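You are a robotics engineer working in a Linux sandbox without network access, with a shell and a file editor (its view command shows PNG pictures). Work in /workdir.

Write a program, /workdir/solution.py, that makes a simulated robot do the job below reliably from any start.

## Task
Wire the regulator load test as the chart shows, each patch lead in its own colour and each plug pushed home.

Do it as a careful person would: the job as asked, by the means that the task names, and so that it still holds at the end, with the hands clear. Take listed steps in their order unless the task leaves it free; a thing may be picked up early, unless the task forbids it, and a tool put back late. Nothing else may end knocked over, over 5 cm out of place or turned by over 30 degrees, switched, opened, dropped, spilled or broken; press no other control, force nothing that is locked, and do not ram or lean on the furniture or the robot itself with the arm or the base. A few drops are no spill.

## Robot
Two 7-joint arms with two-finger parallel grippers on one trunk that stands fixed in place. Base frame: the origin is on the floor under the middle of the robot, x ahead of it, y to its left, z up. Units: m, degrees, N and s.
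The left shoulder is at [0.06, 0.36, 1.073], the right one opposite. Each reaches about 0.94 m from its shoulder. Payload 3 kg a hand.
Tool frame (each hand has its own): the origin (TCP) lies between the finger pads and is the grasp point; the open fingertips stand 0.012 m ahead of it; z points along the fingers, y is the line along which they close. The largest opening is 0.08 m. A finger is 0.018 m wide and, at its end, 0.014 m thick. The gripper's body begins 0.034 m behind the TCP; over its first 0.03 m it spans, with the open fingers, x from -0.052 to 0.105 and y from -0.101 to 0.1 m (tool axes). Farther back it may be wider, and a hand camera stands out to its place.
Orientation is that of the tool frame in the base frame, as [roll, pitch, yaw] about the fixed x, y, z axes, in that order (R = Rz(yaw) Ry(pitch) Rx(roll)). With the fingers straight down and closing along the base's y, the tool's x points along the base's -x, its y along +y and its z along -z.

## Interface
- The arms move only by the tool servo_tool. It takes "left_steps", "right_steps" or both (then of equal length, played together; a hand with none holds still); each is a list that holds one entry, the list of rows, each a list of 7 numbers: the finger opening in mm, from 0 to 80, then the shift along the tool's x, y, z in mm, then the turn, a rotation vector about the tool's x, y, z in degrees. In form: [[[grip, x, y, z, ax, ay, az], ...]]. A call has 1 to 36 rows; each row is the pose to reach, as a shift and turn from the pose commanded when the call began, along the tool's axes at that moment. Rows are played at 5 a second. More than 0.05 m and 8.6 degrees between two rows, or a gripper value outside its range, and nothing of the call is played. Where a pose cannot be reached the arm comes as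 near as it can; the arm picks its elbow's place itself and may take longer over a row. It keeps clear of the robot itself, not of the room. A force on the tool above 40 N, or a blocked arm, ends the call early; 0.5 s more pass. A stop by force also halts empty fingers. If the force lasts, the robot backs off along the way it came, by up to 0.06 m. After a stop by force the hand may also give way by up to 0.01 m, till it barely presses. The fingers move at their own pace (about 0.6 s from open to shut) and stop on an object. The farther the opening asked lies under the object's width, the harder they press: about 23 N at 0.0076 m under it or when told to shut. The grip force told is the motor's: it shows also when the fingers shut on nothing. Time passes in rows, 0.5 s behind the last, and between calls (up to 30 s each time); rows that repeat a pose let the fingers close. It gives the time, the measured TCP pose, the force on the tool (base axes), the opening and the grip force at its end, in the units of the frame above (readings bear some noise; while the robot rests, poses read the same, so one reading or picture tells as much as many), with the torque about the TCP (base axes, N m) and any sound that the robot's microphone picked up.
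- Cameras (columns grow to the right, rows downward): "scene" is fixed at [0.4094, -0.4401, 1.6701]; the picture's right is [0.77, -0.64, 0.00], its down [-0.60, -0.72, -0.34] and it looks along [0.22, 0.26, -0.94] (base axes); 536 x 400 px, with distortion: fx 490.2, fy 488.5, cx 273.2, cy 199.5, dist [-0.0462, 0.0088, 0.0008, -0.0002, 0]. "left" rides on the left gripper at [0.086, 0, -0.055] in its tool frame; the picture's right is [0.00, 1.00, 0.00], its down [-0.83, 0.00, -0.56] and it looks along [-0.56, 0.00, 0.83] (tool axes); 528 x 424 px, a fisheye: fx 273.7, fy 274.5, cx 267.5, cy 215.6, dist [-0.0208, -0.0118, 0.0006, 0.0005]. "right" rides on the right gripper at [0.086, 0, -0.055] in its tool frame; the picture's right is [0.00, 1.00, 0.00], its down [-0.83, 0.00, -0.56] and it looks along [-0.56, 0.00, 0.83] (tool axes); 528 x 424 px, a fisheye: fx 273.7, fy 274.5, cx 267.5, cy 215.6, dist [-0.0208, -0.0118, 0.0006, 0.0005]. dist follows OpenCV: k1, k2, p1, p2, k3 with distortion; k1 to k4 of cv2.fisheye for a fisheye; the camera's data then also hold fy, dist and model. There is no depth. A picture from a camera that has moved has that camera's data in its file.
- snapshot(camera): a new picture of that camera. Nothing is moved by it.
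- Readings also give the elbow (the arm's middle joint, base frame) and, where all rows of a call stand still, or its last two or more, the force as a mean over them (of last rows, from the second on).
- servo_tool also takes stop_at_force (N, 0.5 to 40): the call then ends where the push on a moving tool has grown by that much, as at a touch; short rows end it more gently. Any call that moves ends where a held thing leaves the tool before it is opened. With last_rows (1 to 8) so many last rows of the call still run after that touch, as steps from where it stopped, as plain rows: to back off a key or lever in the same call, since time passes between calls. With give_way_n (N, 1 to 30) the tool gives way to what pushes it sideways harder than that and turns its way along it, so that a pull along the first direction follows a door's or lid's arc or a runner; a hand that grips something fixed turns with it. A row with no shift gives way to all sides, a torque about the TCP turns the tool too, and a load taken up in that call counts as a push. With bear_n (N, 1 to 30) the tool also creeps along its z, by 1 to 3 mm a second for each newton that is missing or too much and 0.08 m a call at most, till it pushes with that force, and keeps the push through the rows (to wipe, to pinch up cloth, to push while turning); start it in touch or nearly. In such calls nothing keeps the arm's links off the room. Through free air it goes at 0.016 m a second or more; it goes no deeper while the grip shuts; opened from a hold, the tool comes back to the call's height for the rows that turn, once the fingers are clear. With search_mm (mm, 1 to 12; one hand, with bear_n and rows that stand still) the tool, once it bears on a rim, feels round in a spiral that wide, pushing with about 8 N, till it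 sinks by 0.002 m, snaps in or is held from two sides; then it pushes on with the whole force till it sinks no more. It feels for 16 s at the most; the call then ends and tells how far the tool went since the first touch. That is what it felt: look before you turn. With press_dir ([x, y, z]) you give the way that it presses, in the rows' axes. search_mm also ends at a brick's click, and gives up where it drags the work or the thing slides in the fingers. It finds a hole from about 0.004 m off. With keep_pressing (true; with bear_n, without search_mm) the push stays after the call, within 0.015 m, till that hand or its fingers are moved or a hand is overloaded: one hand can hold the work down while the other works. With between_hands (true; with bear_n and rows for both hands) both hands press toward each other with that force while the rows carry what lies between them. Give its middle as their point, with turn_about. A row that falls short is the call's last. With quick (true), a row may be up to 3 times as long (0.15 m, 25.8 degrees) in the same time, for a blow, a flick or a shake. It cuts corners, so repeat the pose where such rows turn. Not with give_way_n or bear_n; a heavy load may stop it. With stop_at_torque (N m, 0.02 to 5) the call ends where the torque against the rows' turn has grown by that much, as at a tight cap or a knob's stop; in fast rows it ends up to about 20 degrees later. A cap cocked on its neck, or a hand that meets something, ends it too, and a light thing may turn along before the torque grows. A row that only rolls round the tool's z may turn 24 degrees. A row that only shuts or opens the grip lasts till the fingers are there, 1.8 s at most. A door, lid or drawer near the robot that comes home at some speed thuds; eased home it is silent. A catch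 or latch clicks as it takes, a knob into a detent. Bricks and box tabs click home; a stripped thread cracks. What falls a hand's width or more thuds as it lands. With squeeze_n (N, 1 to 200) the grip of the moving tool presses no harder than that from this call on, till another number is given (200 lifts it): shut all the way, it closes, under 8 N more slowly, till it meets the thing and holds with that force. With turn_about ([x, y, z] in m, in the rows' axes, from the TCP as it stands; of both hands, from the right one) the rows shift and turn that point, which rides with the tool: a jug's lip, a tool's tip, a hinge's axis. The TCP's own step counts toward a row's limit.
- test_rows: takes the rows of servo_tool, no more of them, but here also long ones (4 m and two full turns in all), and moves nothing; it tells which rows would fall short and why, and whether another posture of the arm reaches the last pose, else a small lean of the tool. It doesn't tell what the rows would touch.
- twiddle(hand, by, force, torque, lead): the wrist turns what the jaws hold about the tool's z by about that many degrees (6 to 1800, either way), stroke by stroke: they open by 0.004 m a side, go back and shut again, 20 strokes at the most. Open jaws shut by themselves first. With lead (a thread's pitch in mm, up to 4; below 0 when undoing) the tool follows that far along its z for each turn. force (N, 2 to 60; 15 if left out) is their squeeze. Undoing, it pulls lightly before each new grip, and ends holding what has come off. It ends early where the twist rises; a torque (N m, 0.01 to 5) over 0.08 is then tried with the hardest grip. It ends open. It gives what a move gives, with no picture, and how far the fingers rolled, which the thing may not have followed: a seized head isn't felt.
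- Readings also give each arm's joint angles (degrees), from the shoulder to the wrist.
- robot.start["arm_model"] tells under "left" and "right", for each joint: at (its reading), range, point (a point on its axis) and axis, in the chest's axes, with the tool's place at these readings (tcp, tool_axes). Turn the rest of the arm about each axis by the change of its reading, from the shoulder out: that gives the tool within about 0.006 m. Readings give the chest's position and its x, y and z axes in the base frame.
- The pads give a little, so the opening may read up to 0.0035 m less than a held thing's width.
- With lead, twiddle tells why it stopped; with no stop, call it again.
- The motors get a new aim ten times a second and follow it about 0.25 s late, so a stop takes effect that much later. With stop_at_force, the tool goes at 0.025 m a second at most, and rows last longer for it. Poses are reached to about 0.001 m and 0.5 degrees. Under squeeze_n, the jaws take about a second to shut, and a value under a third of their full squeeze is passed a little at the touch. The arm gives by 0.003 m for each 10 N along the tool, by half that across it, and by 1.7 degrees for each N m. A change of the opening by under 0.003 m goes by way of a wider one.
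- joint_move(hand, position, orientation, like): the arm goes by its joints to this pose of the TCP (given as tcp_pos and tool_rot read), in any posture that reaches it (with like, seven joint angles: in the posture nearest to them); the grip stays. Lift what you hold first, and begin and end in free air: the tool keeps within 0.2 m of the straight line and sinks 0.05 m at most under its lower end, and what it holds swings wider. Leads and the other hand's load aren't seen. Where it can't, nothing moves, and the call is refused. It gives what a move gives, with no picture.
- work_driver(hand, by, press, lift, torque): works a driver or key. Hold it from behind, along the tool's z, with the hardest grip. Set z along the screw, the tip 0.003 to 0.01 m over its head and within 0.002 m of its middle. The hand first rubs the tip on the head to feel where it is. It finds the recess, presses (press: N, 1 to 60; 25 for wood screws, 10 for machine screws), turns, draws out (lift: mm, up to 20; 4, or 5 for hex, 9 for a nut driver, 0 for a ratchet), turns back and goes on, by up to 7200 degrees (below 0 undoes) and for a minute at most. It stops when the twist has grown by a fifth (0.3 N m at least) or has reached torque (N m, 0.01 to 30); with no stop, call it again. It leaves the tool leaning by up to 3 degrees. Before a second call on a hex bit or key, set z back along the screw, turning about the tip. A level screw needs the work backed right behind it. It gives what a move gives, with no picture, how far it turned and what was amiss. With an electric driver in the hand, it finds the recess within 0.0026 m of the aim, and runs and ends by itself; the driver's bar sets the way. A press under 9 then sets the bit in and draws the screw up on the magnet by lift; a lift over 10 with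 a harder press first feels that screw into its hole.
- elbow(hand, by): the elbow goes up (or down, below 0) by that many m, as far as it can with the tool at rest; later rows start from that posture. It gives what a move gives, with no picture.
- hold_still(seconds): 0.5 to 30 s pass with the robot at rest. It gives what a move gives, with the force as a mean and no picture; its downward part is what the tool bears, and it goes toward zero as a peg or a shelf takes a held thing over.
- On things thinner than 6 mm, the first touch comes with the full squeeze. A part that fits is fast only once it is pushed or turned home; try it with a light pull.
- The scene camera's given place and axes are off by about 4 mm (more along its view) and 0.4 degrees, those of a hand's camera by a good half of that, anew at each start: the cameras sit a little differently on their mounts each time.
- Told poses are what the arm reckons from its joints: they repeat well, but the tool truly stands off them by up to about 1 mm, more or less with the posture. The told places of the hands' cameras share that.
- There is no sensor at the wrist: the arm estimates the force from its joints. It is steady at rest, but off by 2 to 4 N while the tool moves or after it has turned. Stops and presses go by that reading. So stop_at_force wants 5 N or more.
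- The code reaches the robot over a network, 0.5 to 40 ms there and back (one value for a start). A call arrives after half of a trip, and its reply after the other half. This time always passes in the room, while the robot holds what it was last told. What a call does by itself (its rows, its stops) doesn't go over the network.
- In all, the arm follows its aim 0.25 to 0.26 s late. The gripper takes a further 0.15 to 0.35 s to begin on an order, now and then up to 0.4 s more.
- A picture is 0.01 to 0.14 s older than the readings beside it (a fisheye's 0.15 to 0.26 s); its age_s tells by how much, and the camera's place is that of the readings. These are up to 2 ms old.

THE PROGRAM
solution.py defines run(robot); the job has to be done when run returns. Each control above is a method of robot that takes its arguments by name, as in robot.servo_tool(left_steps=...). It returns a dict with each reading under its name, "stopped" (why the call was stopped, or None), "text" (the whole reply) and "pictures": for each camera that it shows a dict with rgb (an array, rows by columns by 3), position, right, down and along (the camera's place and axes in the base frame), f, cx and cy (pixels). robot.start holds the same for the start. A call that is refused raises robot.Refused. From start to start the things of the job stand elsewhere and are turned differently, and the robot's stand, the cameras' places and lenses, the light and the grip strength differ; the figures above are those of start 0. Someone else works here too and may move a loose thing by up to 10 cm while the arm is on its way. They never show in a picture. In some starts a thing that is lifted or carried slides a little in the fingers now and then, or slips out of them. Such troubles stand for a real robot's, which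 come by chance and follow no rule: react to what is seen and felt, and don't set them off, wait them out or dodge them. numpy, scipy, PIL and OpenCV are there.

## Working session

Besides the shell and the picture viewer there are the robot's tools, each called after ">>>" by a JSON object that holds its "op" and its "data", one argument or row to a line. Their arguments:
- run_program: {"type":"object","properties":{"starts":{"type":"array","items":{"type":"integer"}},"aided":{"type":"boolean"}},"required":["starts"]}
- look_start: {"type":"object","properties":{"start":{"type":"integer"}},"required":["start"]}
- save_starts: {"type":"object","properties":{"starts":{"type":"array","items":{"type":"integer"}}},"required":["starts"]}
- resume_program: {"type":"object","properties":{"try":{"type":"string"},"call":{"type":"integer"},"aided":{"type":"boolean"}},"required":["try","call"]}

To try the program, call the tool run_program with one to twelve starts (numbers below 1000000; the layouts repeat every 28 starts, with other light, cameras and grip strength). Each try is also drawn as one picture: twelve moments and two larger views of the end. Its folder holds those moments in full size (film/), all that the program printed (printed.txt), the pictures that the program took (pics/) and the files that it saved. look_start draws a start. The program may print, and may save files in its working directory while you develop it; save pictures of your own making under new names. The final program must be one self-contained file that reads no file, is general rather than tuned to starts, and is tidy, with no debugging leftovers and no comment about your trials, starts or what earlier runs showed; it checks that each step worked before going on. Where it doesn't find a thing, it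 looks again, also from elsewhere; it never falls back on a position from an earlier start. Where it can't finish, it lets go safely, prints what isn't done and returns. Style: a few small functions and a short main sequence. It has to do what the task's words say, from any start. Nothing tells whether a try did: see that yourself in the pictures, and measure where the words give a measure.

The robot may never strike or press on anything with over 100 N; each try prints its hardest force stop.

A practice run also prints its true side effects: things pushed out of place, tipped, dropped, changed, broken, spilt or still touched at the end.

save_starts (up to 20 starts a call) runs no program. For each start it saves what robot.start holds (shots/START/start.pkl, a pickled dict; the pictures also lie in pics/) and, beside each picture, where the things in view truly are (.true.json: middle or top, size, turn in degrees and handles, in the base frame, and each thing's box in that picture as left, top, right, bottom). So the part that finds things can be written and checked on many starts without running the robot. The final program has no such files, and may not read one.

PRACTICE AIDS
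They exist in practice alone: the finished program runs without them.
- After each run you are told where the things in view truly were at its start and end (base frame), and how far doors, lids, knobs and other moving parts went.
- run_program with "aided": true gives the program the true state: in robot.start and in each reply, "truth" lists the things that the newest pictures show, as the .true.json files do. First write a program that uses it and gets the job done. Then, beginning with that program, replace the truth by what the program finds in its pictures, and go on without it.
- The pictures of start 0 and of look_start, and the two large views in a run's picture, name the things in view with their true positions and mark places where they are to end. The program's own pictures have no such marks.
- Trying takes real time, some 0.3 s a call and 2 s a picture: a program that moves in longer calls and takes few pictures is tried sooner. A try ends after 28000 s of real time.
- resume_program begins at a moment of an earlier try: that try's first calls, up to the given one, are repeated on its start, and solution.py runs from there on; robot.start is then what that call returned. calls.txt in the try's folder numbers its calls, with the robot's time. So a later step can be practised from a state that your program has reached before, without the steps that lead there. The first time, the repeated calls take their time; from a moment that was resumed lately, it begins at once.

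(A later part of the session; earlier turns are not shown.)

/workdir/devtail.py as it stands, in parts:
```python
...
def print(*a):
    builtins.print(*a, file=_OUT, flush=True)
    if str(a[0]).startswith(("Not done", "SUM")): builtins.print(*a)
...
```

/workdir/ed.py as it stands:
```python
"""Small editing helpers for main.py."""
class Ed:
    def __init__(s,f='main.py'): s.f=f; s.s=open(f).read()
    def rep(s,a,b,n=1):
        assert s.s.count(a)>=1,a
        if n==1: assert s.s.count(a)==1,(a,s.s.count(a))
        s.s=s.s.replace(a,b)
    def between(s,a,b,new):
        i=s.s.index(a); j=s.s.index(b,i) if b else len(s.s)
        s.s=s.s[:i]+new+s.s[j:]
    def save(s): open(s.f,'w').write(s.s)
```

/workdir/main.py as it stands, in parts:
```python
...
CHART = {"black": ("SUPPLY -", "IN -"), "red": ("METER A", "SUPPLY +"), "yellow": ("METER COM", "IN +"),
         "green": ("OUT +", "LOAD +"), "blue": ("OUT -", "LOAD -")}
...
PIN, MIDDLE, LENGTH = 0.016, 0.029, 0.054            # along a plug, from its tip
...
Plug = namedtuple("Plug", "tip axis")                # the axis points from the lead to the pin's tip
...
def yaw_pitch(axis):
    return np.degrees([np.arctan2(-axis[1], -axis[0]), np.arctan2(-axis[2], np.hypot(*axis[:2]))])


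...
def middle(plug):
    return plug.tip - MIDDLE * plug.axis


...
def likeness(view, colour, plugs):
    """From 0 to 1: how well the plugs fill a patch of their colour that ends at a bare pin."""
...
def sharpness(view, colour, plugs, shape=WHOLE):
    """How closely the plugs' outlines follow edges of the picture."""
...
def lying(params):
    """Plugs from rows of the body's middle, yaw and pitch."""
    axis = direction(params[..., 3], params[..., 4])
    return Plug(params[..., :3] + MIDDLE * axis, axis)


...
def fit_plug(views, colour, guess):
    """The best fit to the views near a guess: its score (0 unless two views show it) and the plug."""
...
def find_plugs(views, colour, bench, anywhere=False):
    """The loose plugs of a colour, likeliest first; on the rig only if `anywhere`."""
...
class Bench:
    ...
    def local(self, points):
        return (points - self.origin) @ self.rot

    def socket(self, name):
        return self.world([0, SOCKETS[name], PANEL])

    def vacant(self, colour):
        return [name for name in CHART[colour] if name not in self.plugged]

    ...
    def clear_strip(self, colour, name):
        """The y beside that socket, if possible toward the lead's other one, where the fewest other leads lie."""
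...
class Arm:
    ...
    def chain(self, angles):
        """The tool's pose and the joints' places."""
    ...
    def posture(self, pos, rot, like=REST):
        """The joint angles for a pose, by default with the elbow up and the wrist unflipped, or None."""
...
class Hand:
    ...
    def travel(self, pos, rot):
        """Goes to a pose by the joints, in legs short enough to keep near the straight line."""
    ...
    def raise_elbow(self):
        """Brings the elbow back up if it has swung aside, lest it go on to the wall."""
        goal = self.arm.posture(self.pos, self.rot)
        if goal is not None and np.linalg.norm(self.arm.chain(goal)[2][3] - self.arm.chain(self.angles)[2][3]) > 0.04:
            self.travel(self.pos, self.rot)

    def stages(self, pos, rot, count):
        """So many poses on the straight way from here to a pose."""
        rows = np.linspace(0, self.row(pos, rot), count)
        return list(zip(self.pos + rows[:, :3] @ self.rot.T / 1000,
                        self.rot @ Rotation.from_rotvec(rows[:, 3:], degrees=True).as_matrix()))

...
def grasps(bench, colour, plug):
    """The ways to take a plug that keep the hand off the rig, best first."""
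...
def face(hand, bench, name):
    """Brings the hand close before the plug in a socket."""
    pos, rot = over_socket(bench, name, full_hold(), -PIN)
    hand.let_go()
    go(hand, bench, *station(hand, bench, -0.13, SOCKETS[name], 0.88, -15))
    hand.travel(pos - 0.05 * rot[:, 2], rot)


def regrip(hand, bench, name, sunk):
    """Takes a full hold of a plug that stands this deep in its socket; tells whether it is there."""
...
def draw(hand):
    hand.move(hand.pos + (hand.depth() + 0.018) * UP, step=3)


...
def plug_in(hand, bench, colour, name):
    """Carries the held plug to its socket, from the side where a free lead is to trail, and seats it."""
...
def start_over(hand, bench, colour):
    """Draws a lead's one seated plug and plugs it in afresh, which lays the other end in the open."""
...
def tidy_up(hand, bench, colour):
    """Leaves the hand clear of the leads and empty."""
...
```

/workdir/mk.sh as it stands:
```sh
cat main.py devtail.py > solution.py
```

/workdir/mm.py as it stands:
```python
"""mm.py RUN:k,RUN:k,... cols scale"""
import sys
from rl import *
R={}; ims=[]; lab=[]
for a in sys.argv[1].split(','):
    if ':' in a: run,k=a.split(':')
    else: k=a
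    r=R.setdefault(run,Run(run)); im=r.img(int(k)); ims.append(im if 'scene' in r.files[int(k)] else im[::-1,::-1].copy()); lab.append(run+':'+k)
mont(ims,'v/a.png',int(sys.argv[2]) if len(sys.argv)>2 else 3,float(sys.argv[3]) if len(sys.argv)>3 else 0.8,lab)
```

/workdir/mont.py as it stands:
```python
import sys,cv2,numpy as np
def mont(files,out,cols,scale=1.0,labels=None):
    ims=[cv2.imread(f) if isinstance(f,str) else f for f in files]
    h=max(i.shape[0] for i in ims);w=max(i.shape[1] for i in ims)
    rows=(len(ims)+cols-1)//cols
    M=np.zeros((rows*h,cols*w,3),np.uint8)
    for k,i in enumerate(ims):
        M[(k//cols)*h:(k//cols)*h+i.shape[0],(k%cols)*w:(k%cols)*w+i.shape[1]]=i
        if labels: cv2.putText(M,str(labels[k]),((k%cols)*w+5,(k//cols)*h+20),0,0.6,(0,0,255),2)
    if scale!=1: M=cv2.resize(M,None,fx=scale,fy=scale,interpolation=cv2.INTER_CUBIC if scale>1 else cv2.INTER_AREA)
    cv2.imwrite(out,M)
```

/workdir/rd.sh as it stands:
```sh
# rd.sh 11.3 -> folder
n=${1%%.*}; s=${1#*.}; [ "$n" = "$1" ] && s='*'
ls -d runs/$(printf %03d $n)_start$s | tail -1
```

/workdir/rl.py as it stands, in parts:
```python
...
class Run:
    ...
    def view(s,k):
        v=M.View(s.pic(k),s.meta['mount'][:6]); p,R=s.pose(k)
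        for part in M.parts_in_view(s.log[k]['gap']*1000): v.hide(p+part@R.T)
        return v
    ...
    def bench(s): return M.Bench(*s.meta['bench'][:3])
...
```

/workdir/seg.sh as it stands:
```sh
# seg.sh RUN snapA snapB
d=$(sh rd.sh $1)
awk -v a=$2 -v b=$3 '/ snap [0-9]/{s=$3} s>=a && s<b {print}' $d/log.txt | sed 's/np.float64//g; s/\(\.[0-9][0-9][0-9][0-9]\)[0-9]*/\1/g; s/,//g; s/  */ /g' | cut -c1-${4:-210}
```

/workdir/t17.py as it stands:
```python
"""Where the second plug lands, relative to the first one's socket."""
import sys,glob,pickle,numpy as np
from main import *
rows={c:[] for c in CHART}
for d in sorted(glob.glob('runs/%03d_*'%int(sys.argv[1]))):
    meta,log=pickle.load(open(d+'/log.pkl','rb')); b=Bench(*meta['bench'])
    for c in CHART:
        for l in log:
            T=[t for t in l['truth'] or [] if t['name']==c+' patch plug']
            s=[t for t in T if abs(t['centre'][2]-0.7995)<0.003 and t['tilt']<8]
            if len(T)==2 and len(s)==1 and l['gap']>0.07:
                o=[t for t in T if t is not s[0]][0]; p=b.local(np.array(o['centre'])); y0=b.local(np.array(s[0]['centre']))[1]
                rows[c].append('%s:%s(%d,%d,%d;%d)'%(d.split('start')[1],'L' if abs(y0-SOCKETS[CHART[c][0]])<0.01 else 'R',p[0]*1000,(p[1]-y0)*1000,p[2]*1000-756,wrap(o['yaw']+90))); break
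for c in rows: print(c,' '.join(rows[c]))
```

```bash
cd /workdir && cat > p5.py <<'E'
from ed import Ed
e=Ed()
e.between('    def raise_elbow(','    def stages(','''    def mend_posture(self):
        """Brings the elbow and wrist back if they have swung aside, lest the arm go on to the wall."""
        goal = self.arm.posture(self.pos, self.rot)
        if goal is not None and np.abs(self.arm.chain(goal)[2] - self.arm.chain(self.angles)[2]).max() > 0.025:
            self.travel(self.pos, self.rot)

''')
e.rep('hand.raise_elbow()','hand.mend_posture()')
e.rep('''    def posture(self, pos, rot, like=REST):
        """The joint angles for a pose, by default with the elbow up and the wrist unflipped, or None."""''','''    def posture(self, pos, rot):
        """The joint angles for a pose, with the elbow up and the wrist unflipped, or None."""''')
e.rep('self.PULL * (angles - like)]','self.PULL * (angles - self.REST)]')
e.rep('''        limits = (self.range + [1, -1]).T
        fit = least_squares(misfit, np.clip(like, *limits), bounds=limits, max_nfev=40)''','''        fit = least_squares(misfit, self.REST, bounds=(self.range + [1, -1]).T, max_nfev=40)''')
e.save()
E
python3 p5.py; W=300 python3 at.py 22.24,21.16 0-9; python3 t17.py 22 | tail -70
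```

```text
--- 22.24
0 + [0-12] bla R(-97,-2,756;-29,-1)(-117,-40,756;-31,-1) G0.6/g22/l71/t20 C.7 e(2,-1,0;p0/0) G-0.1/g22/l70/t20 lay H.6(3.4)/.52(14.1) e(0,0,0;p90/89) pk1.2,-0.3 sea10.7 push8:15.8:22S
1 - [13-26] bla R R(1,169,789;-166,51) R R(-1,-209,789;173,46) R R(-1,-69,789;125,38) R R(1,-210,787;135,41) POP H.51(-0.7)/.51(2.1) e(1,0,1;p90/89) pk1.0,-0.3 sea11.5 push5:15.6:18S
2 - [27-40] bla R R(0,-211,787;119,36) R R(-1,-210,788;167,45) R R(-1,-69,790;124,38) R R POP H.55(1.2)/.54(1.0) e(3,0,0;p90/90) pk6.7 push12:16.3:22S
3 - [41-54] bla R R(1,170,787;-158,49) R R(-1,-209,789;173,46) R R(0,-71,788;121,38) R R(2,-211,786;135,43) POP H.56(0.1)/.56(6.4) e(2,0,0;p90/90) pk6.7 push9:16.2:19S
4 - [55-68] bla R R(1,169,788;-160,50) R(-29,210,761;-85,-20) R(-1,-210,788;166,45) R R(-1,-70,789;124,39) R R(2,-211,786;134,42) POP H.54(0.6)/.54(3.6) e(2,0,0;p86/90) pk1.1,0.1 sea10.3 push6:16.0:19S
5 - [69-70] bla POP H.54(0.1)/.55(1.7) e(2,0,0;p88/90) pk1.8,0.4 push8:16.1:19S
6 - [71-84] bla R R(2,-73,786;129,38) R R(2,-211,786;158,52) R R(64,31,771;166,32) R R(2,-211,785;134,42) POP H.53(-0.3)/.53(4.2) e(1,0,0;p90/90) pk1.8,0.1 sea10.4 push10:16.1:22S
7 + [85-90] red R(-188,-44,756;0,-2)(-187,0,756;6,-1) G0.0/g22/l42/t50 C.77 e(2,-1,0;p0/0) G-0.7/g22/l40/t50 H.56(1.6)/.49(1.4) e(0,0,1;p90/89) pk0.9,-0.5 sea11.6 push6:15.9:18S
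8 + [91-96] red R(-105,162,756;7,-2) G0.4/g22/l62/t30 C.77 e(3,0,0;p0/0) G-0.3/g22/l60/t30 lay H.44(3.6)/.40(3.7) e(0,0,0;p90/88) pk7.0 push9:15.4:20S
9 + [97-102] yel R(-198,244,756;-22,0)(-183,285,756;-22,-1) G0.0/g22/l40/t50 C.76 e(1,0,0;p0/0) G-0.7/g22/l40/t50 H.48(1.5)/.45(-32.4) e(0,0,0;p90/88) pk1.1,-0.3 push9:15.9:22S
--- 21.16
0 + [0-12] bla R(-106,-11,756;5,-3)(-110,33,757;5,-3) G0.4/g22/l63/t30 C.67 e(1,-2,0;p0/0) G-0.3/g22/l60/t30 lay H.62(2.1)/.56(3.5) e(0,-3,0;p90/89) pk1.7,-0.0 sea10.8 push6:16.1:18S
1 - [13-16] bla R(-41,9,765;40,27) G2.3/g32/l90/t-30 C.47
2 - [17-30] bla R R(0,-210,787;126,41) R R(-1,-210,788;167,45) R R(-5,-25,812;132,-2) R R(1,-210,787;132,43) POP H.61(0.4)/.56(-0.6) e(0,-2,0;p90/89) pk1.6,0.2 push9:16.2:21S
3 - [31-44] bla R R(-39,-11,762;68,22) R R(-1,-209,789;172,46) R(-40,-8,759;81,9) R(-3,-29,818;121,21) R R(0,-209,787;131,42) POP H.60(-0.3)/.54(-2.2) e(0,-2,0;p90/90) pk7.0 push8:16.2:19S
4 - [45-48] bla R(-51,-16,759;62,13) G4.2/g61/l86/t-20 C.51 e(0,-1,0;p17/15) G3.2/g58/l89/t-30
5 - [49-50] bla POP H.59(-1.0)/.53(-0.4) e(0,-2,1;p90/90) pk6.2 push9:15.5:20S
6 + [51-56] bla R(-59,-10,756;49,-1) G1.9/g22/l101/t-10 C.7 e(2,0,-1;p0/4) G1.6/g18/l110/t-20 lay H.59(-3.1)/.54(-8.7) e(-2,-2,1;p81/90) pk-0.5,-0.7,-0.6,-0.7,-0.7,-0.8,-0.7,0.6 sea9.8 push9:15.4:21S
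7 + [57-62] red R(-205,-59,756;-36,-2)(-231,-94,756;-36,0) G0.0/g22/l40/t50 C.79 e(0,-3,0;p0/0) G-0.7/g22/l40/t50 H.52(1.3)/.47(3.8) e(0,-3,0;p90/89) pk6.9 push10:16.1:22S
8 + [63-68] red R(-160,44,759;33,13) G0.2/g22/l47/t30 C.77 e(1,-1,1;p16/15) G-0.6/g22/l44/t30 lay H.46(0.6)/.41(3.3) e(0,-3,0;p90/89) pk5.6 push11:16.1:22S
9 + [69-74] yel R(-224,190,756;9,0)(-217,147,756;9,0) G0.3/g22/l50/t40 C.77 e(1,-1,0;p0/0) G-0.4/g22/l40/t50 H.56(0.3)/.49(2.1) e(-1,-3,0;p90/89) pk1.3,-0.1 sea10.2 push9:15.6:19S
black 10:R(-101,34,4;-17) 14:R(-130,137,2;-36) 18:L(-130,-75,0;20) 19:R(-122,8,0;175) 20:R(-195,54,0;-3) 21:R(-102,69,4;-32) 22:L(-54,-72,8;-3) 23:R(-94,55,0;10) 24:L(-33,-26,15;-14) 25:R(-185,110,3;-82) 26:R(-104,88,0;-3) 27:R(-154,50,1;-16)
red 10:R(-74,63,0;-20) 14:L(-129,-51,0;-8) 18:R(-128,-92,0;-151) 19:R(-122,43,3;4) 20:L(-137,-52,2;88) 21:R(-102,117,3;-24) 22:R(-153,-69,0;178) 23:R(-154,-62,1;-156) 24:R(-109,53,0;7) 25:R(-142,-81,3;-134) 26:R(-87,77,0;-54) 27:L(-118,-33,3;8)
yellow 10:R(-121,-69,0;173) 14:R(-77,34,0;121) 18:L(-62,-73,10;11) 19:R(-87,54,1;128) 20:R(-41,23,13;-25) 21:R(-152,-89,0;116) 22:R(-152,85,3;-50) 23:R(-130,-127,0;-161) 24:R(-147,-33,0;-174) 25:R(-125,14,1;19) 26:R(-37,6,13;2) 27:R(-214,-96,0;49)
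green 10:R(-162,-123,0;29) 14:L(-107,12,2;15) 18:L(-118,53,2;-24) 19:L(-127,-80,2;-76) 20:L(-114,124,2;33) 21:R(-96,59,0;-27) 22:R(-129,39,0;-8) 23:L(-136,124,0;141) 24:L(-124,41,0;-29) 25:R(-170,30,3;145) 26:L(-101,-90,3;32) 27:L(-138,64,2;158)
blue 10:L(-93,-57,0;-29) 14:R(-81,75,0;-63) 18:L(-170,-66,1;25) 19:L(-145,-26,1;-2) 20:L(-147,-49,0;7) 21:L(-130,-37,2;-97) 22:L(-34,-8,18;68) 23:L(-74,-35,3;52) 24:L(-142,-153,0;-139) 25:L(-145,-142,0;48) 26:L(-144,-83,0;11) 27:L(-156,-76,0;12)
```

```bash
cd /workdir && python3 mm.py 22.24:7,11,12,13,25,26,40,54,21.16:7,11,12,13 4 0.85; W=300 python3 at.py 22.24 15-18
```

```text
--- 22.24
15 + [134-145] bla R R R R(-2,-32,790;-148,39) R(-50,77,767;-34,31) G1.6/g26/l78/t-20 C.52 e(1,-1,1;p34/34) G0.8/g26/l75/t-20 lay H.63(3.5)/.56(0.7) e(1,0,0;p87/83) pk2.2,5.5 str-3.1 push7:15.8:17S
16 - [146-152] end bla:.78/-/-1.0 bla:.79/-/-0.6 red:.61/-/0.2 red:.57/-/0.4 yel:.64/-/0.2 yel:.59/-/0.8 gre:.63/-/0.0 gre:.69/-/-0.4 blu:.71/-/-0.4 blu:.62/-/-0.4
```

View /workdir/v/a.png

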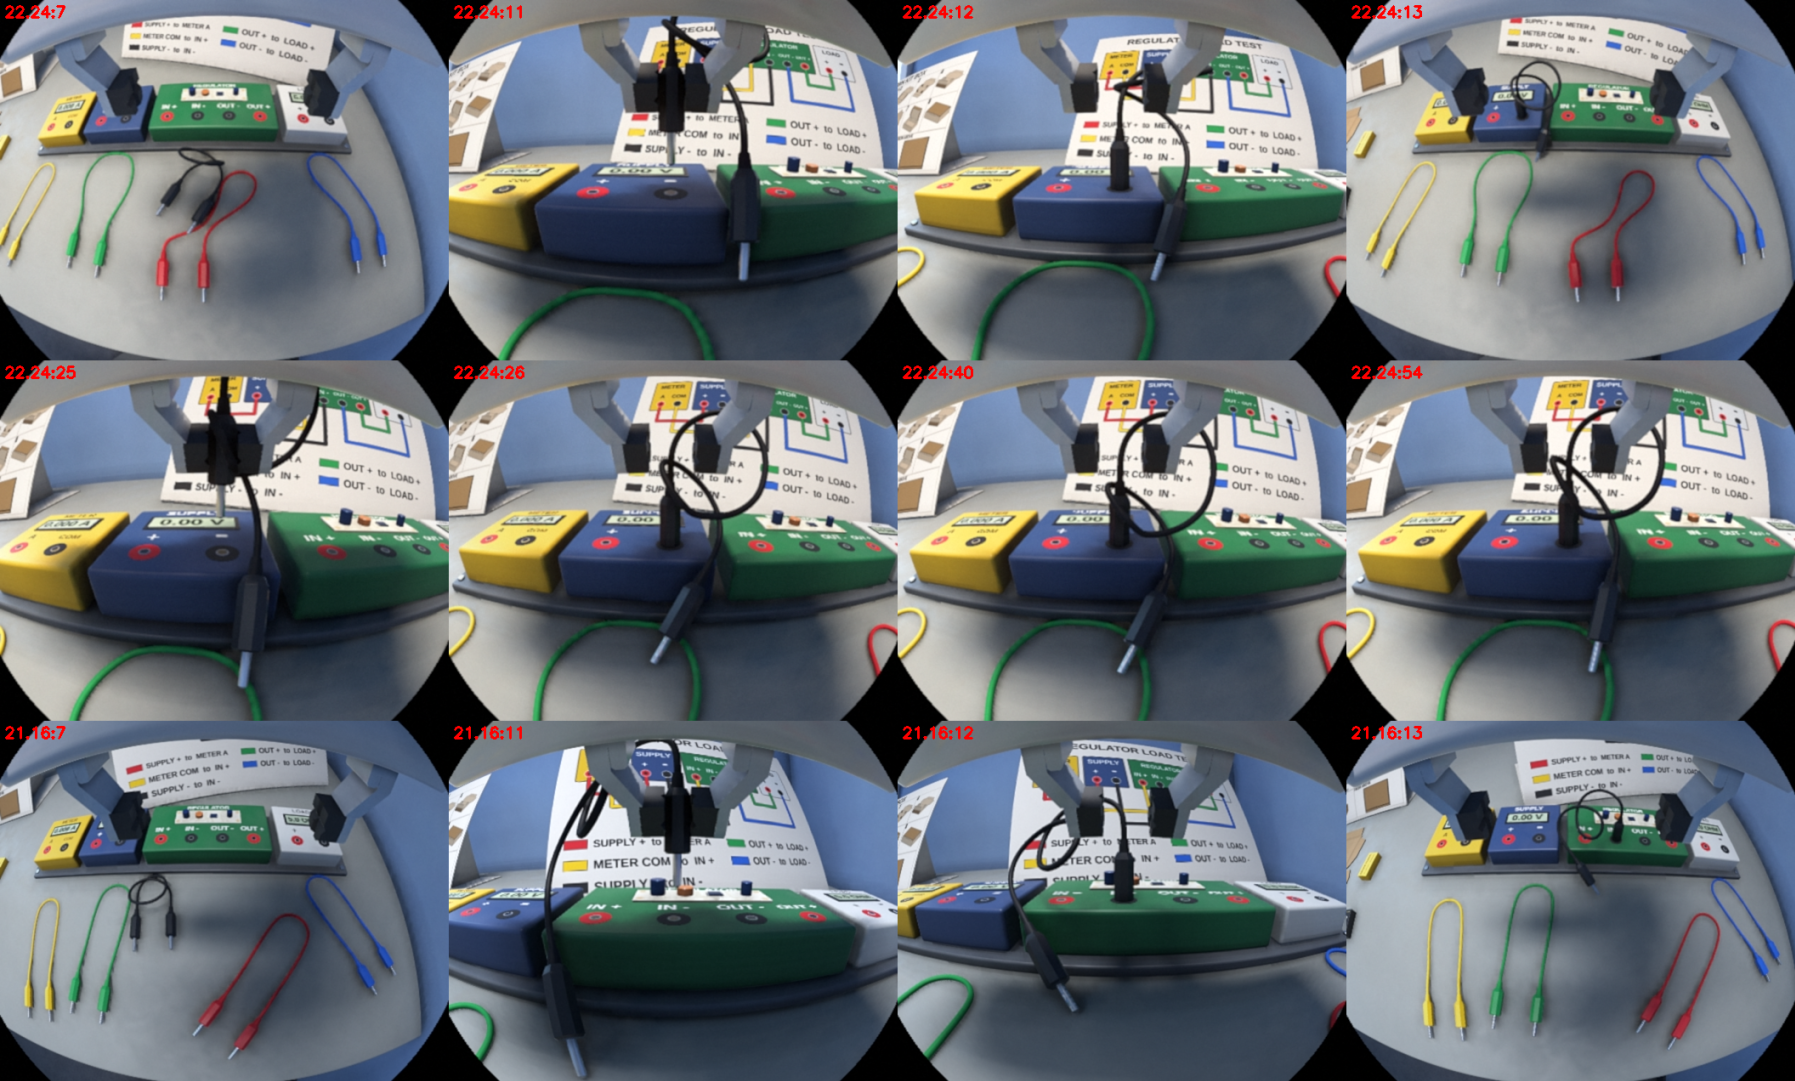

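```bash
cd /workdir && cat > t20.py <<'E'
import numpy as np, main as M
from main import *
from rl import Run
M.print=lambda *a:None
for a,sets in (('22.24',[(12,13,14,15),(26,27,28,29),(40,41,42,43),(54,55,56,57)]),('21.16',[(12,13,14),(30,31,32,33),(44,45,46)])):
    r=Run(a); b=r.bench()
    for ks in sets:
        V=[r.view(k) for k in ks]
        t=min([t for t in r.log[ks[0]]['truth'] if t['name']=='black patch plug'],key=lambda t:t['centre'][2])
        best=max((fit_plug(V,'black',lying(np.r_[t['centre'],y,90-t['tilt']])) for y in range(-90,91,30)),key=lambda f:f[0]); s,p=best
        P=Plug(p.tip[None],p.axis[None])
        b.plugged={'SUPPLY -'} if a=='22.24' else {'IN -'}
        g=grasps(b,'black',p)
        print(a,ks,b.local(np.array(t['centre'])).round(3),90-t['tilt'],'fit %.2f'%s,((p.tip-0.027*p.axis-t['centre'])*1000).round(),yaw_pitch(p.axis).round(),[(round(float(likeness(v,'black',P)[0]),2),round(float(sharpness(v,'black',P)[0]),2)) for v in V],'grasps',len(g),g and round(g[0].cost,1))
        for sub in ((0,1),(0,2),(0,1,2)):
            out=find_plugs([V[i] for i in sub],'black',b,True); print('    ',sub,[((middle(q)-t['centre'])*1000).round().tolist() for q in out])
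E
python3 t20.py
```

```text
22.24 (12, 13, 14, 15) [-0.033  0.041  0.772] 53 fit 0.39 [  5.  -1. -11.] [-32.  19.] [(0.66, 0.27), (0.39, 0.3), (0.33, 0.25), (0.58, 0.37)] grasps 0 []
     (0, 1) []
     (0, 2) []
     (0, 1, 2) []
22.24 (26, 27, 28, 29) [-0.044  0.063  0.768] 38 fit 0.47 [1. 0. 0.] [-38.  41.] [(0.45, 0.48), (0.58, 0.45), (0.35, 0.37), (0.69, 0.44)] grasps 83 0.9
     (0, 1) []
     (0, 2) []
     (0, 1, 2) []
22.24 (40, 41, 42, 43) [-0.048  0.055  0.764] 29 fit 0.49 [ 2. -0.  1.] [-29.  27.] [(0.29, 0.45), (0.64, 0.47), (0.46, 0.37), (0.78, 0.46)] grasps 113 0.7
     (0, 1) []
     (0, 2) []
     (0, 1, 2) []
22.24 (54, 55, 56, 57) [-0.047  0.051  0.768] 39 fit 0.47 [ 3. -1. -4.] [-17.  26.] [(0.28, 0.35), (0.48, 0.49), (0.6, 0.41), (0.71, 0.47)] grasps 58 0.5
     (0, 1) []
     (0, 2) []
     (0, 1, 2) []
21.16 (12, 13, 14) [-0.045  0.009  0.767] 35 fit 0.55 [ 2. -2. -2.] [40. 28.] [(0.49, 0.44), (0.72, 0.43), (0.73, 0.48)] grasps 35 2.4
     (0, 1) [[52.0, -43.0, 27.0]]
     (0, 2) []
     (0, 1, 2) []
21.16 (30, 31, 32, 33) [-0.041 -0.01   0.762] 23 fit 0.55 [ 1. -2.  0.] [69. 24.] [(0.43, 0.43), (0.62, 0.41), (0.7, 0.44), (0.84, 0.56)] grasps 0 []
     (0, 1) [[43.0, -21.0, 50.0]]
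     (0, 2) []
     (0, 1, 2) []
21.16 (44, 45, 46) [-0.052 -0.016  0.759] 15 fit 0.60 [-1. -1.  1.] [64. 18.] [(0.52, 0.41), (0.81, 0.54), (0.82, 0.49)] grasps 26 4.0
     (0, 1) [[-0.0, 0.0, 2.0]]
     (0, 2) [[73.0, 54.0, 31.0]]
     (0, 1, 2) [[-1.0, 0.0, 2.0]]
```

```bash
cd /workdir && sh seg.sh 22.24 27 57 120 | grep -E "cand|snap" | awk '$1=="cand" && $3<0.44 {next} {printf "%s |", $0; if ($2=="snap") printf "\n"}' | cut -c1-420
```

```text
 #181 snap 27 |
 #184 snap 28 |
 cand black 0.51 [0.6245 0.0266 0.7761] [-94.9 -6.8] | cand black 0.48 [0.6379 0.056 0.7576] [-84.9 7.9] | cand black 0.46 [0.6272 0.0237 0.772 ] [167.3 44.9] | cand black 0.46 [0.6293 0.0177 0.7692] [141.5 37.4] | cand black 0.45 [ 0.6421 -0.3062 0.7724] [100.6 1.5] | cand black 0.45 [0.6359 0.0219 0.7603] [113.8 16.8] | cand black 0.44 [0.6293 0.0062 0.7693] [134.5 34.8] | cand black 0.44 [0.6317 0.0103 0.7657] [97
 cand black 0.57 [ 0.6652 -0.391 0.787 ] [118.7 35.6] | cand black 0.57 [ 0.6672 -0.2526 0.7858] [140.9 39. ] | cand black 0.55 [ 0.6628 -0.1119 0.8006] [ 5.7 82.4] | cand black 0.55 [ 0.6678 -0.2124 0.7846] [147. 41.1] | cand black 0.54 [ 0.6664 -0.0092 0.7851] [-151.2 48.9] | cand black 0.51 [ 0.6803 -0.0424 0.7954] [178.6 -26.6] | cand black 0.48 [ 0.6713 -0.0394 0.7873] [-6.3 -3.1] | cand black 0.47 [ 0.6265 -0.1
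 #194 snap 31 |
 cand black 0.53 [ 0.6397 -0.0657 0.7765] [-96.9 2.4] | cand black 0.53 [0.6282 0.0098 0.7714] [-76.9 -27.8] | cand black 0.5 [ 0.6213 -0.1211 0.7701] [-62.5 42.5] | cand black 0.45 [ 0.6282 -0.0091 0.7724] [165.7 43.7] | cand black 0.45 [ 0.6286 -0.0086 0.7718] [162. 43.] | cand black 0.45 [ 0.6295 -0.0058 0.7707] [154.3 41. ] | cand black 0.44 [0.6278 0.0087 0.772 ] [-164.9 45.2] | #197 snap 32 |
 cand black 0.63 [ 0.6643 -0.3902 0.788 ] [167.5 44.8] | cand black 0.58 [ 0.714 -0.1404 0.7866] [-174.7 3. ] | cand black 0.58 [ 0.7137 -0.1408 0.787 ] [-175.2 2.5] | cand black 0.54 [ 0.6672 -0.2108 0.7861] [-166.7 45.2] | cand black 0.52 [ 0.6663 -0.2508 0.787 ] [-173.5 57.6] | #201 snap 33 |
 #204 snap 34 |
 cand black 0.53 [ 0.6387 -0.4069 0.7583] [ 83.7 -10. ] | cand black 0.53 [ 0.6389 -0.4075 0.7581] [83.9 -9.8] | cand black 0.51 [ 0.6352 -0.3991 0.7632] [88.5 -3.8] | cand black 0.44 [ 0.6394 -0.364 0.7583] [ 1.066e+02 -1.000e-01] | #208 snap 35 |
 cand black 0.6 [ 0.6638 -0.249 0.7899] [124.2 38.1] | cand black 0.6 [ 0.6646 -0.1118 0.799 ] [-11.4 84. ] | cand black 0.59 [ 0.6648 -0.1117 0.8003] [12.4 87.8] | cand black 0.59 [ 0.6647 -0.1115 0.8009] [-1.8 87.3] | cand black 0.55 [ 0.6662 -0.2135 0.7848] [134.3 44.9] | cand black 0.53 [ 0.6661 -0.3925 0.7874] [116. 25.8] | cand black 0.52 [ 0.6392 -0.4083 0.7577] [86.2 -7.7] | #212 snap 36 |
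 #215 snap 37 |
 cand black 0.49 [ 0.6387 -0.3518 0.7563] [77.8 3. ] | cand black 0.48 [ 0.6373 -0.4156 0.758 ] [88.1 9.7] | cand black 0.48 [ 0.6375 -0.4155 0.7578] [87.7 9.4] | cand black 0.47 [0.633 0.0373 0.7637] [-75.6 -28.8] | cand black 0.47 [0.6267 0.0169 0.7703] [168.6 39.2] | cand black 0.47 [0.6375 0.0319 0.7578] [-91. -8.4] | cand black 0.46 [0.632 0.0254 0.7645] [131.3 25.9] | cand black 0.46 [0.6387 0.0566 0.7567] [-94
 cand black 0.55 [ 0.6637 -0.1123 0.8005] [23.3 81.7] | cand black 0.55 [ 0.6647 -0.2109 0.7882] [173.6 38.2] | cand black 0.49 [ 0.6402 -0.418 0.7556] [98.6 0. ] | cand black 0.47 [ 0.6261 -0.1173 0.7586] [-23.2 -12.2] | cand black 0.47 [ 0.6385 -0.3536 0.7564] [79.7 4.5] | cand black 0.47 [ 0.6613 -0.2507 0.7924] [-178.4 21.3] | #238 snap 39 |
 #246 t458 servo [0.6639 -0.1121 0.8073] [179.7 32.4 179.9] F [0.1 0.9 6.8] gap 0.0117 q [49 42 -27 121 -8 -7 41] snap  | pushed 12 16.3 [ 1.6 -1. 22.2] ['snap'] | #258 snap 40 |
 #263 snap 41 |
 #266 snap 42 |
 cand black 0.51 [ 0.6206 -0.1263 0.7628] [-30.6 16.1] | cand black 0.5 [0.6299 0.0339 0.7689] [-95.9 -4.4] | cand black 0.48 [ 0.6362 -0.4041 0.7598] [ 65.9 -16.9] | cand black 0.48 [ 0.6392 -0.3504 0.7561] [74.4 -0.3] | cand black 0.47 [ 0.634 -0.4009 0.7629] [ 58.9 -22.9] | cand black 0.46 [ 0.6458 -0.3057 0.7671] [96.6 -0.9] | cand black 0.45 [ 0.6261 -0.0157 0.7738] [153.5 43.1] | cand black 0.45 [ 0.6251 -0.004
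 cand black 0.6 [ 0.6661 -0.0107 0.7874] [-158. 49.] | cand black 0.57 [ 0.6649 -0.3901 0.7878] [120.7 35.2] | cand black 0.56 [ 0.667 -0.2534 0.7855] [129.1 37.2] | cand black 0.55 [ 0.6209 -0.1261 0.7631] [-29.6 16.4] | cand black 0.53 [ 0.6647 -0.1118 0.7983] [-6.2 84. ] | cand black 0.53 [ 0.6793 -0.0427 0.7957] [178.5 -26.2] | cand black 0.49 [ 0.6743 -0.0406 0.7893] [-9.3 6.9] | cand black 0.46 [ 0.6389 -0.4122
 #276 snap 45 |
 cand black 0.53 [0.6369 0.0314 0.7599] [-85.9 -17.2] | cand black 0.53 [0.6372 0.0324 0.7593] [-86.9 -15.7] | cand black 0.51 [ 0.614 -0.139 0.7719] [-58.6 47.8] | cand black 0.46 [0.6277 0.0028 0.7725] [-172.5 45. ] | cand black 0.46 [0.6281 0.0038 0.772 ] [-173.3 45.2] | cand black 0.45 [ 0.6286 -0.0034 0.7714] [157.7 42.7] | cand black 0.45 [ 0.6287 -0.003 0.7713] [159.1 42.9] | cand black 0.44 [ 0.628 -0.0213 0.
 cand black 0.62 [ 0.6638 -0.3896 0.7889] [172.7 45.9] | cand black 0.59 [ 0.6639 -0.2117 0.789 ] [-150.1 39.9] | cand black 0.58 [ 0.7122 -0.1416 0.7882] [-176.3 0.5] | cand black 0.56 [ 0.7252 -0.1338 0.7752] [-172.2 9.6] | cand black 0.49 [ 0.6144 -0.1387 0.7718] [-61.3 47.6] | cand black 0.45 [ 0.6214 -0.1267 0.7567] [-35.1 -5.2] | #283 snap 47 |
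 #286 snap 48 |
 cand black 0.54 [ 0.6228 -0.1275 0.758 ] [-32.4 -9. ] | cand black 0.48 [ 0.6376 -0.4077 0.7583] [ 77.1 -10.4] | cand black 0.48 [ 0.6344 -0.4013 0.7629] [ 73. -12.7] | #290 snap 49 |
 cand black 0.58 [ 0.6646 -0.2514 0.7878] [120.7 37.6] | cand black 0.56 [ 0.6206 -0.1257 0.7638] [-31. 19.4] | cand black 0.56 [ 0.6655 -0.2123 0.7862] [133.6 45.5] | cand black 0.56 [ 0.6655 -0.2122 0.7862] [133.4 45.8] | cand black 0.55 [ 0.6656 -0.1124 0.7978] [132.6 87. ] | cand black 0.51 [ 0.6666 -0.114 0.7883] [-40.5 -35.9] | cand black 0.45 [ 0.7242 -0.3152 0.7868] [-172.2 -6.3] | cand black 0.44 [ 0.7227 -0
 #297 snap 51 |
 cand black 0.48 [ 0.639 -0.4177 0.7565] [100.2 2.7] | cand black 0.48 [ 0.639 -0.4177 0.7566] [100.6 3. ] | cand black 0.48 [0.6393 0.0549 0.7562] [-78.3 -0.9] | cand black 0.48 [0.6382 0.0569 0.7567] [-101.2 4.2] | cand black 0.47 [ 0.6254 -0.127 0.7561] [-26.6 -0.7] | cand black 0.46 [ 0.619 -0.1347 0.7662] [-22.9 29.6] | cand black 0.46 [ 0.6368 -0.3504 0.7586] [ 61.4 -12. ] | cand black 0.46 [0.6296 0.0137 0.766
 cand black 0.62 [ 0.6668 -0.3907 0.7861] [134.8 42.5] | cand black 0.58 [ 0.6639 -0.1126 0.8006] [27.5 83.2] | cand black 0.55 [ 0.6649 -0.211 0.7879] [174.6 37.4] | cand black 0.51 [ 0.6212 -0.1263 0.7631] [-29.2 16.3] | cand black 0.49 [ 0.6657 -0.2514 0.7887] [171.6 26.7] | cand black 0.49 [ 0.6404 -0.4186 0.7551] [98.1 0.5] | cand black 0.49 [ 0.6226 -0.1258 0.7571] [-23.2 -9.6] | cand black 0.46 [ 0.6407 -0.306
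 pushed 9 16.2 [-0.9 -0.5 19.2] ['snap'] | #337 snap 54 |
 #342 snap 55 |
 #345 snap 56 |
 cand black 0.52 [ 0.6231 -0.1299 0.7623] [-15.5 17.4] | cand black 0.49 [0.6388 0.0567 0.7572] [-84.4 6.3] | cand black 0.48 [0.6335 0.0292 0.7644] [-79.3 -28.4] | cand black 0.48 [0.6365 0.0418 0.7604] [-96.9 -4.1] | cand black 0.48 [0.6278 0.0237 0.772 ] [163.2 44.2] | cand black 0.47 [0.6281 0.0117 0.7715] [137.7 35.6] | cand black 0.47 [0.6294 0.013 0.7698] [131.3 31.4] | cand black 0.47 [0.6282 0.0081 0.7714] [
```

```bash
cd /workdir && cat > p6.py <<'E'
from ed import Ed
e=Ed()
e.rep('''            found.append(fit_plug(views, colour, guess))
''','''            score, plug = fit_plug(views, colour, guess)
            found.append((score + bench.credit(colour, middle(plug)), plug))
''')
e.rep('''        if score > 0.25 and all(np.linalg.norm(middle(guess) - middle(p)) > 0.008 or guess.axis @ p.axis < 0.8 for _, p in found):
''','''        new = all(np.linalg.norm(middle(guess) - middle(p)) > 0.008 or guess.axis @ p.axis < 0.8 for _, p in found)
        if score > 0.25 and new:
''')
e.rep('''    def lookup(self, heights, points):
''','''    def credit(self, colour, place):
        """What a sighting gains in the rig's shade, where a coiled lead's end hangs, or loses inside the rig."""
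        near = any(np.linalg.norm(place - self.socket(name)) < 0.08 for name in self.filled(colour))
        return 0.07 * (near and self.local(place)[0] < -0.03) - (place[2] < self.lookup(self.solid, place) + 0.003)

    def lookup(self, heights, points):
''')
e.rep('''    def undone(self):
''','''    def filled(self, colour):
        return [name for name in CHART[colour] if name in self.plugged]

    def undone(self):
''')
e.rep('anchors = [bench.socket(name) for name in CHART[colour] if name in bench.plugged]','anchors = [bench.socket(name) for name in bench.filled(colour)]')
e.between('def start_over(','def tidy_up(','''def start_over(hand, bench, colour):
    """Moves a lead's one seated plug to its other socket, which lays the loose end elsewhere."""
    for name, other in zip(bench.filled(colour), bench.vacant(colour)):
        face(hand, bench, name)
        bench.plugged.remove(name)
        if regrip(hand, bench, name, PIN):
            draw(hand)
            plug_in(hand, bench, colour, other)


''')
e.rep('''            bench.last_seen[colour] = bench.socket(name)
            plug_in''','''            plug_in''')
e.rep('''    strip = bench.clear_strip(colour, name)
''','''    strip, bench.last_seen[colour] = bench.clear_strip(colour, name), bench.socket(name)
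''')
e.save()
E
python3 p6.py; sed -i 's/for sub in ((0,1),(0,2),(0,1,2))/for sub in ((1,2),tuple(range(1,len(V))))/; s/,.black.,b,True)/,"black",b,len(sub)>2)/' t20.py; python3 t20.py | cut -c1-100; sh mk.sh; cp main.py main_v7.py
```

```text
22.24 (12, 13, 14, 15) [-0.033  0.041  0.772] 53 fit 0.39 [  5.  -1. -11.] [-32.  19.] [(0.66, 0.27)
     (1, 2) []
     (1, 2, 3) []
22.24 (26, 27, 28, 29) [-0.044  0.063  0.768] 38 fit 0.48 [0. 0. 1.] [-39.  42.] [(0.44, 0.48), (0.5
     (1, 2) []
     (1, 2, 3) []
22.24 (40, 41, 42, 43) [-0.048  0.055  0.764] 29 fit 0.49 [ 2. -0. -1.] [-30.  20.] [(0.32, 0.38), (
     (1, 2) [[4.0, -1.0, -1.0]]
     (1, 2, 3) [[4.0, -1.0, -1.0]]
22.24 (54, 55, 56, 57) [-0.047  0.051  0.768] 39 fit 0.47 [ 3. -1. -3.] [-18.  26.] [(0.25, 0.36), (
     (1, 2) [[5.0, -1.0, -5.0]]
     (1, 2, 3) [[5.0, -1.0, -5.0]]
21.16 (12, 13, 14) [-0.045  0.009  0.767] 35 fit 0.55 [ 2. -2. -2.] [40. 27.] [(0.49, 0.44), (0.73, 
     (1, 2) [[4.0, -1.0, -3.0]]
     (1, 2) [[4.0, -1.0, -2.0]]
21.16 (30, 31, 32, 33) [-0.041 -0.01   0.762] 23 fit 0.55 [ 1. -2.  0.] [69. 25.] [(0.44, 0.43), (0.
     (1, 2) [[1.0, -1.0, 0.0]]
     (1, 2, 3) [[2.0, -1.0, -0.0]]
21.16 (44, 45, 46) [-0.052 -0.016  0.759] 15 fit 0.60 [-1. -1.  1.] [64. 18.] [(0.51, 0.42), (0.81, 
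     (1, 2) [[1.0, 0.0, -0.0]]
     (1, 2) [[1.0, 0.0, -0.0]]
```

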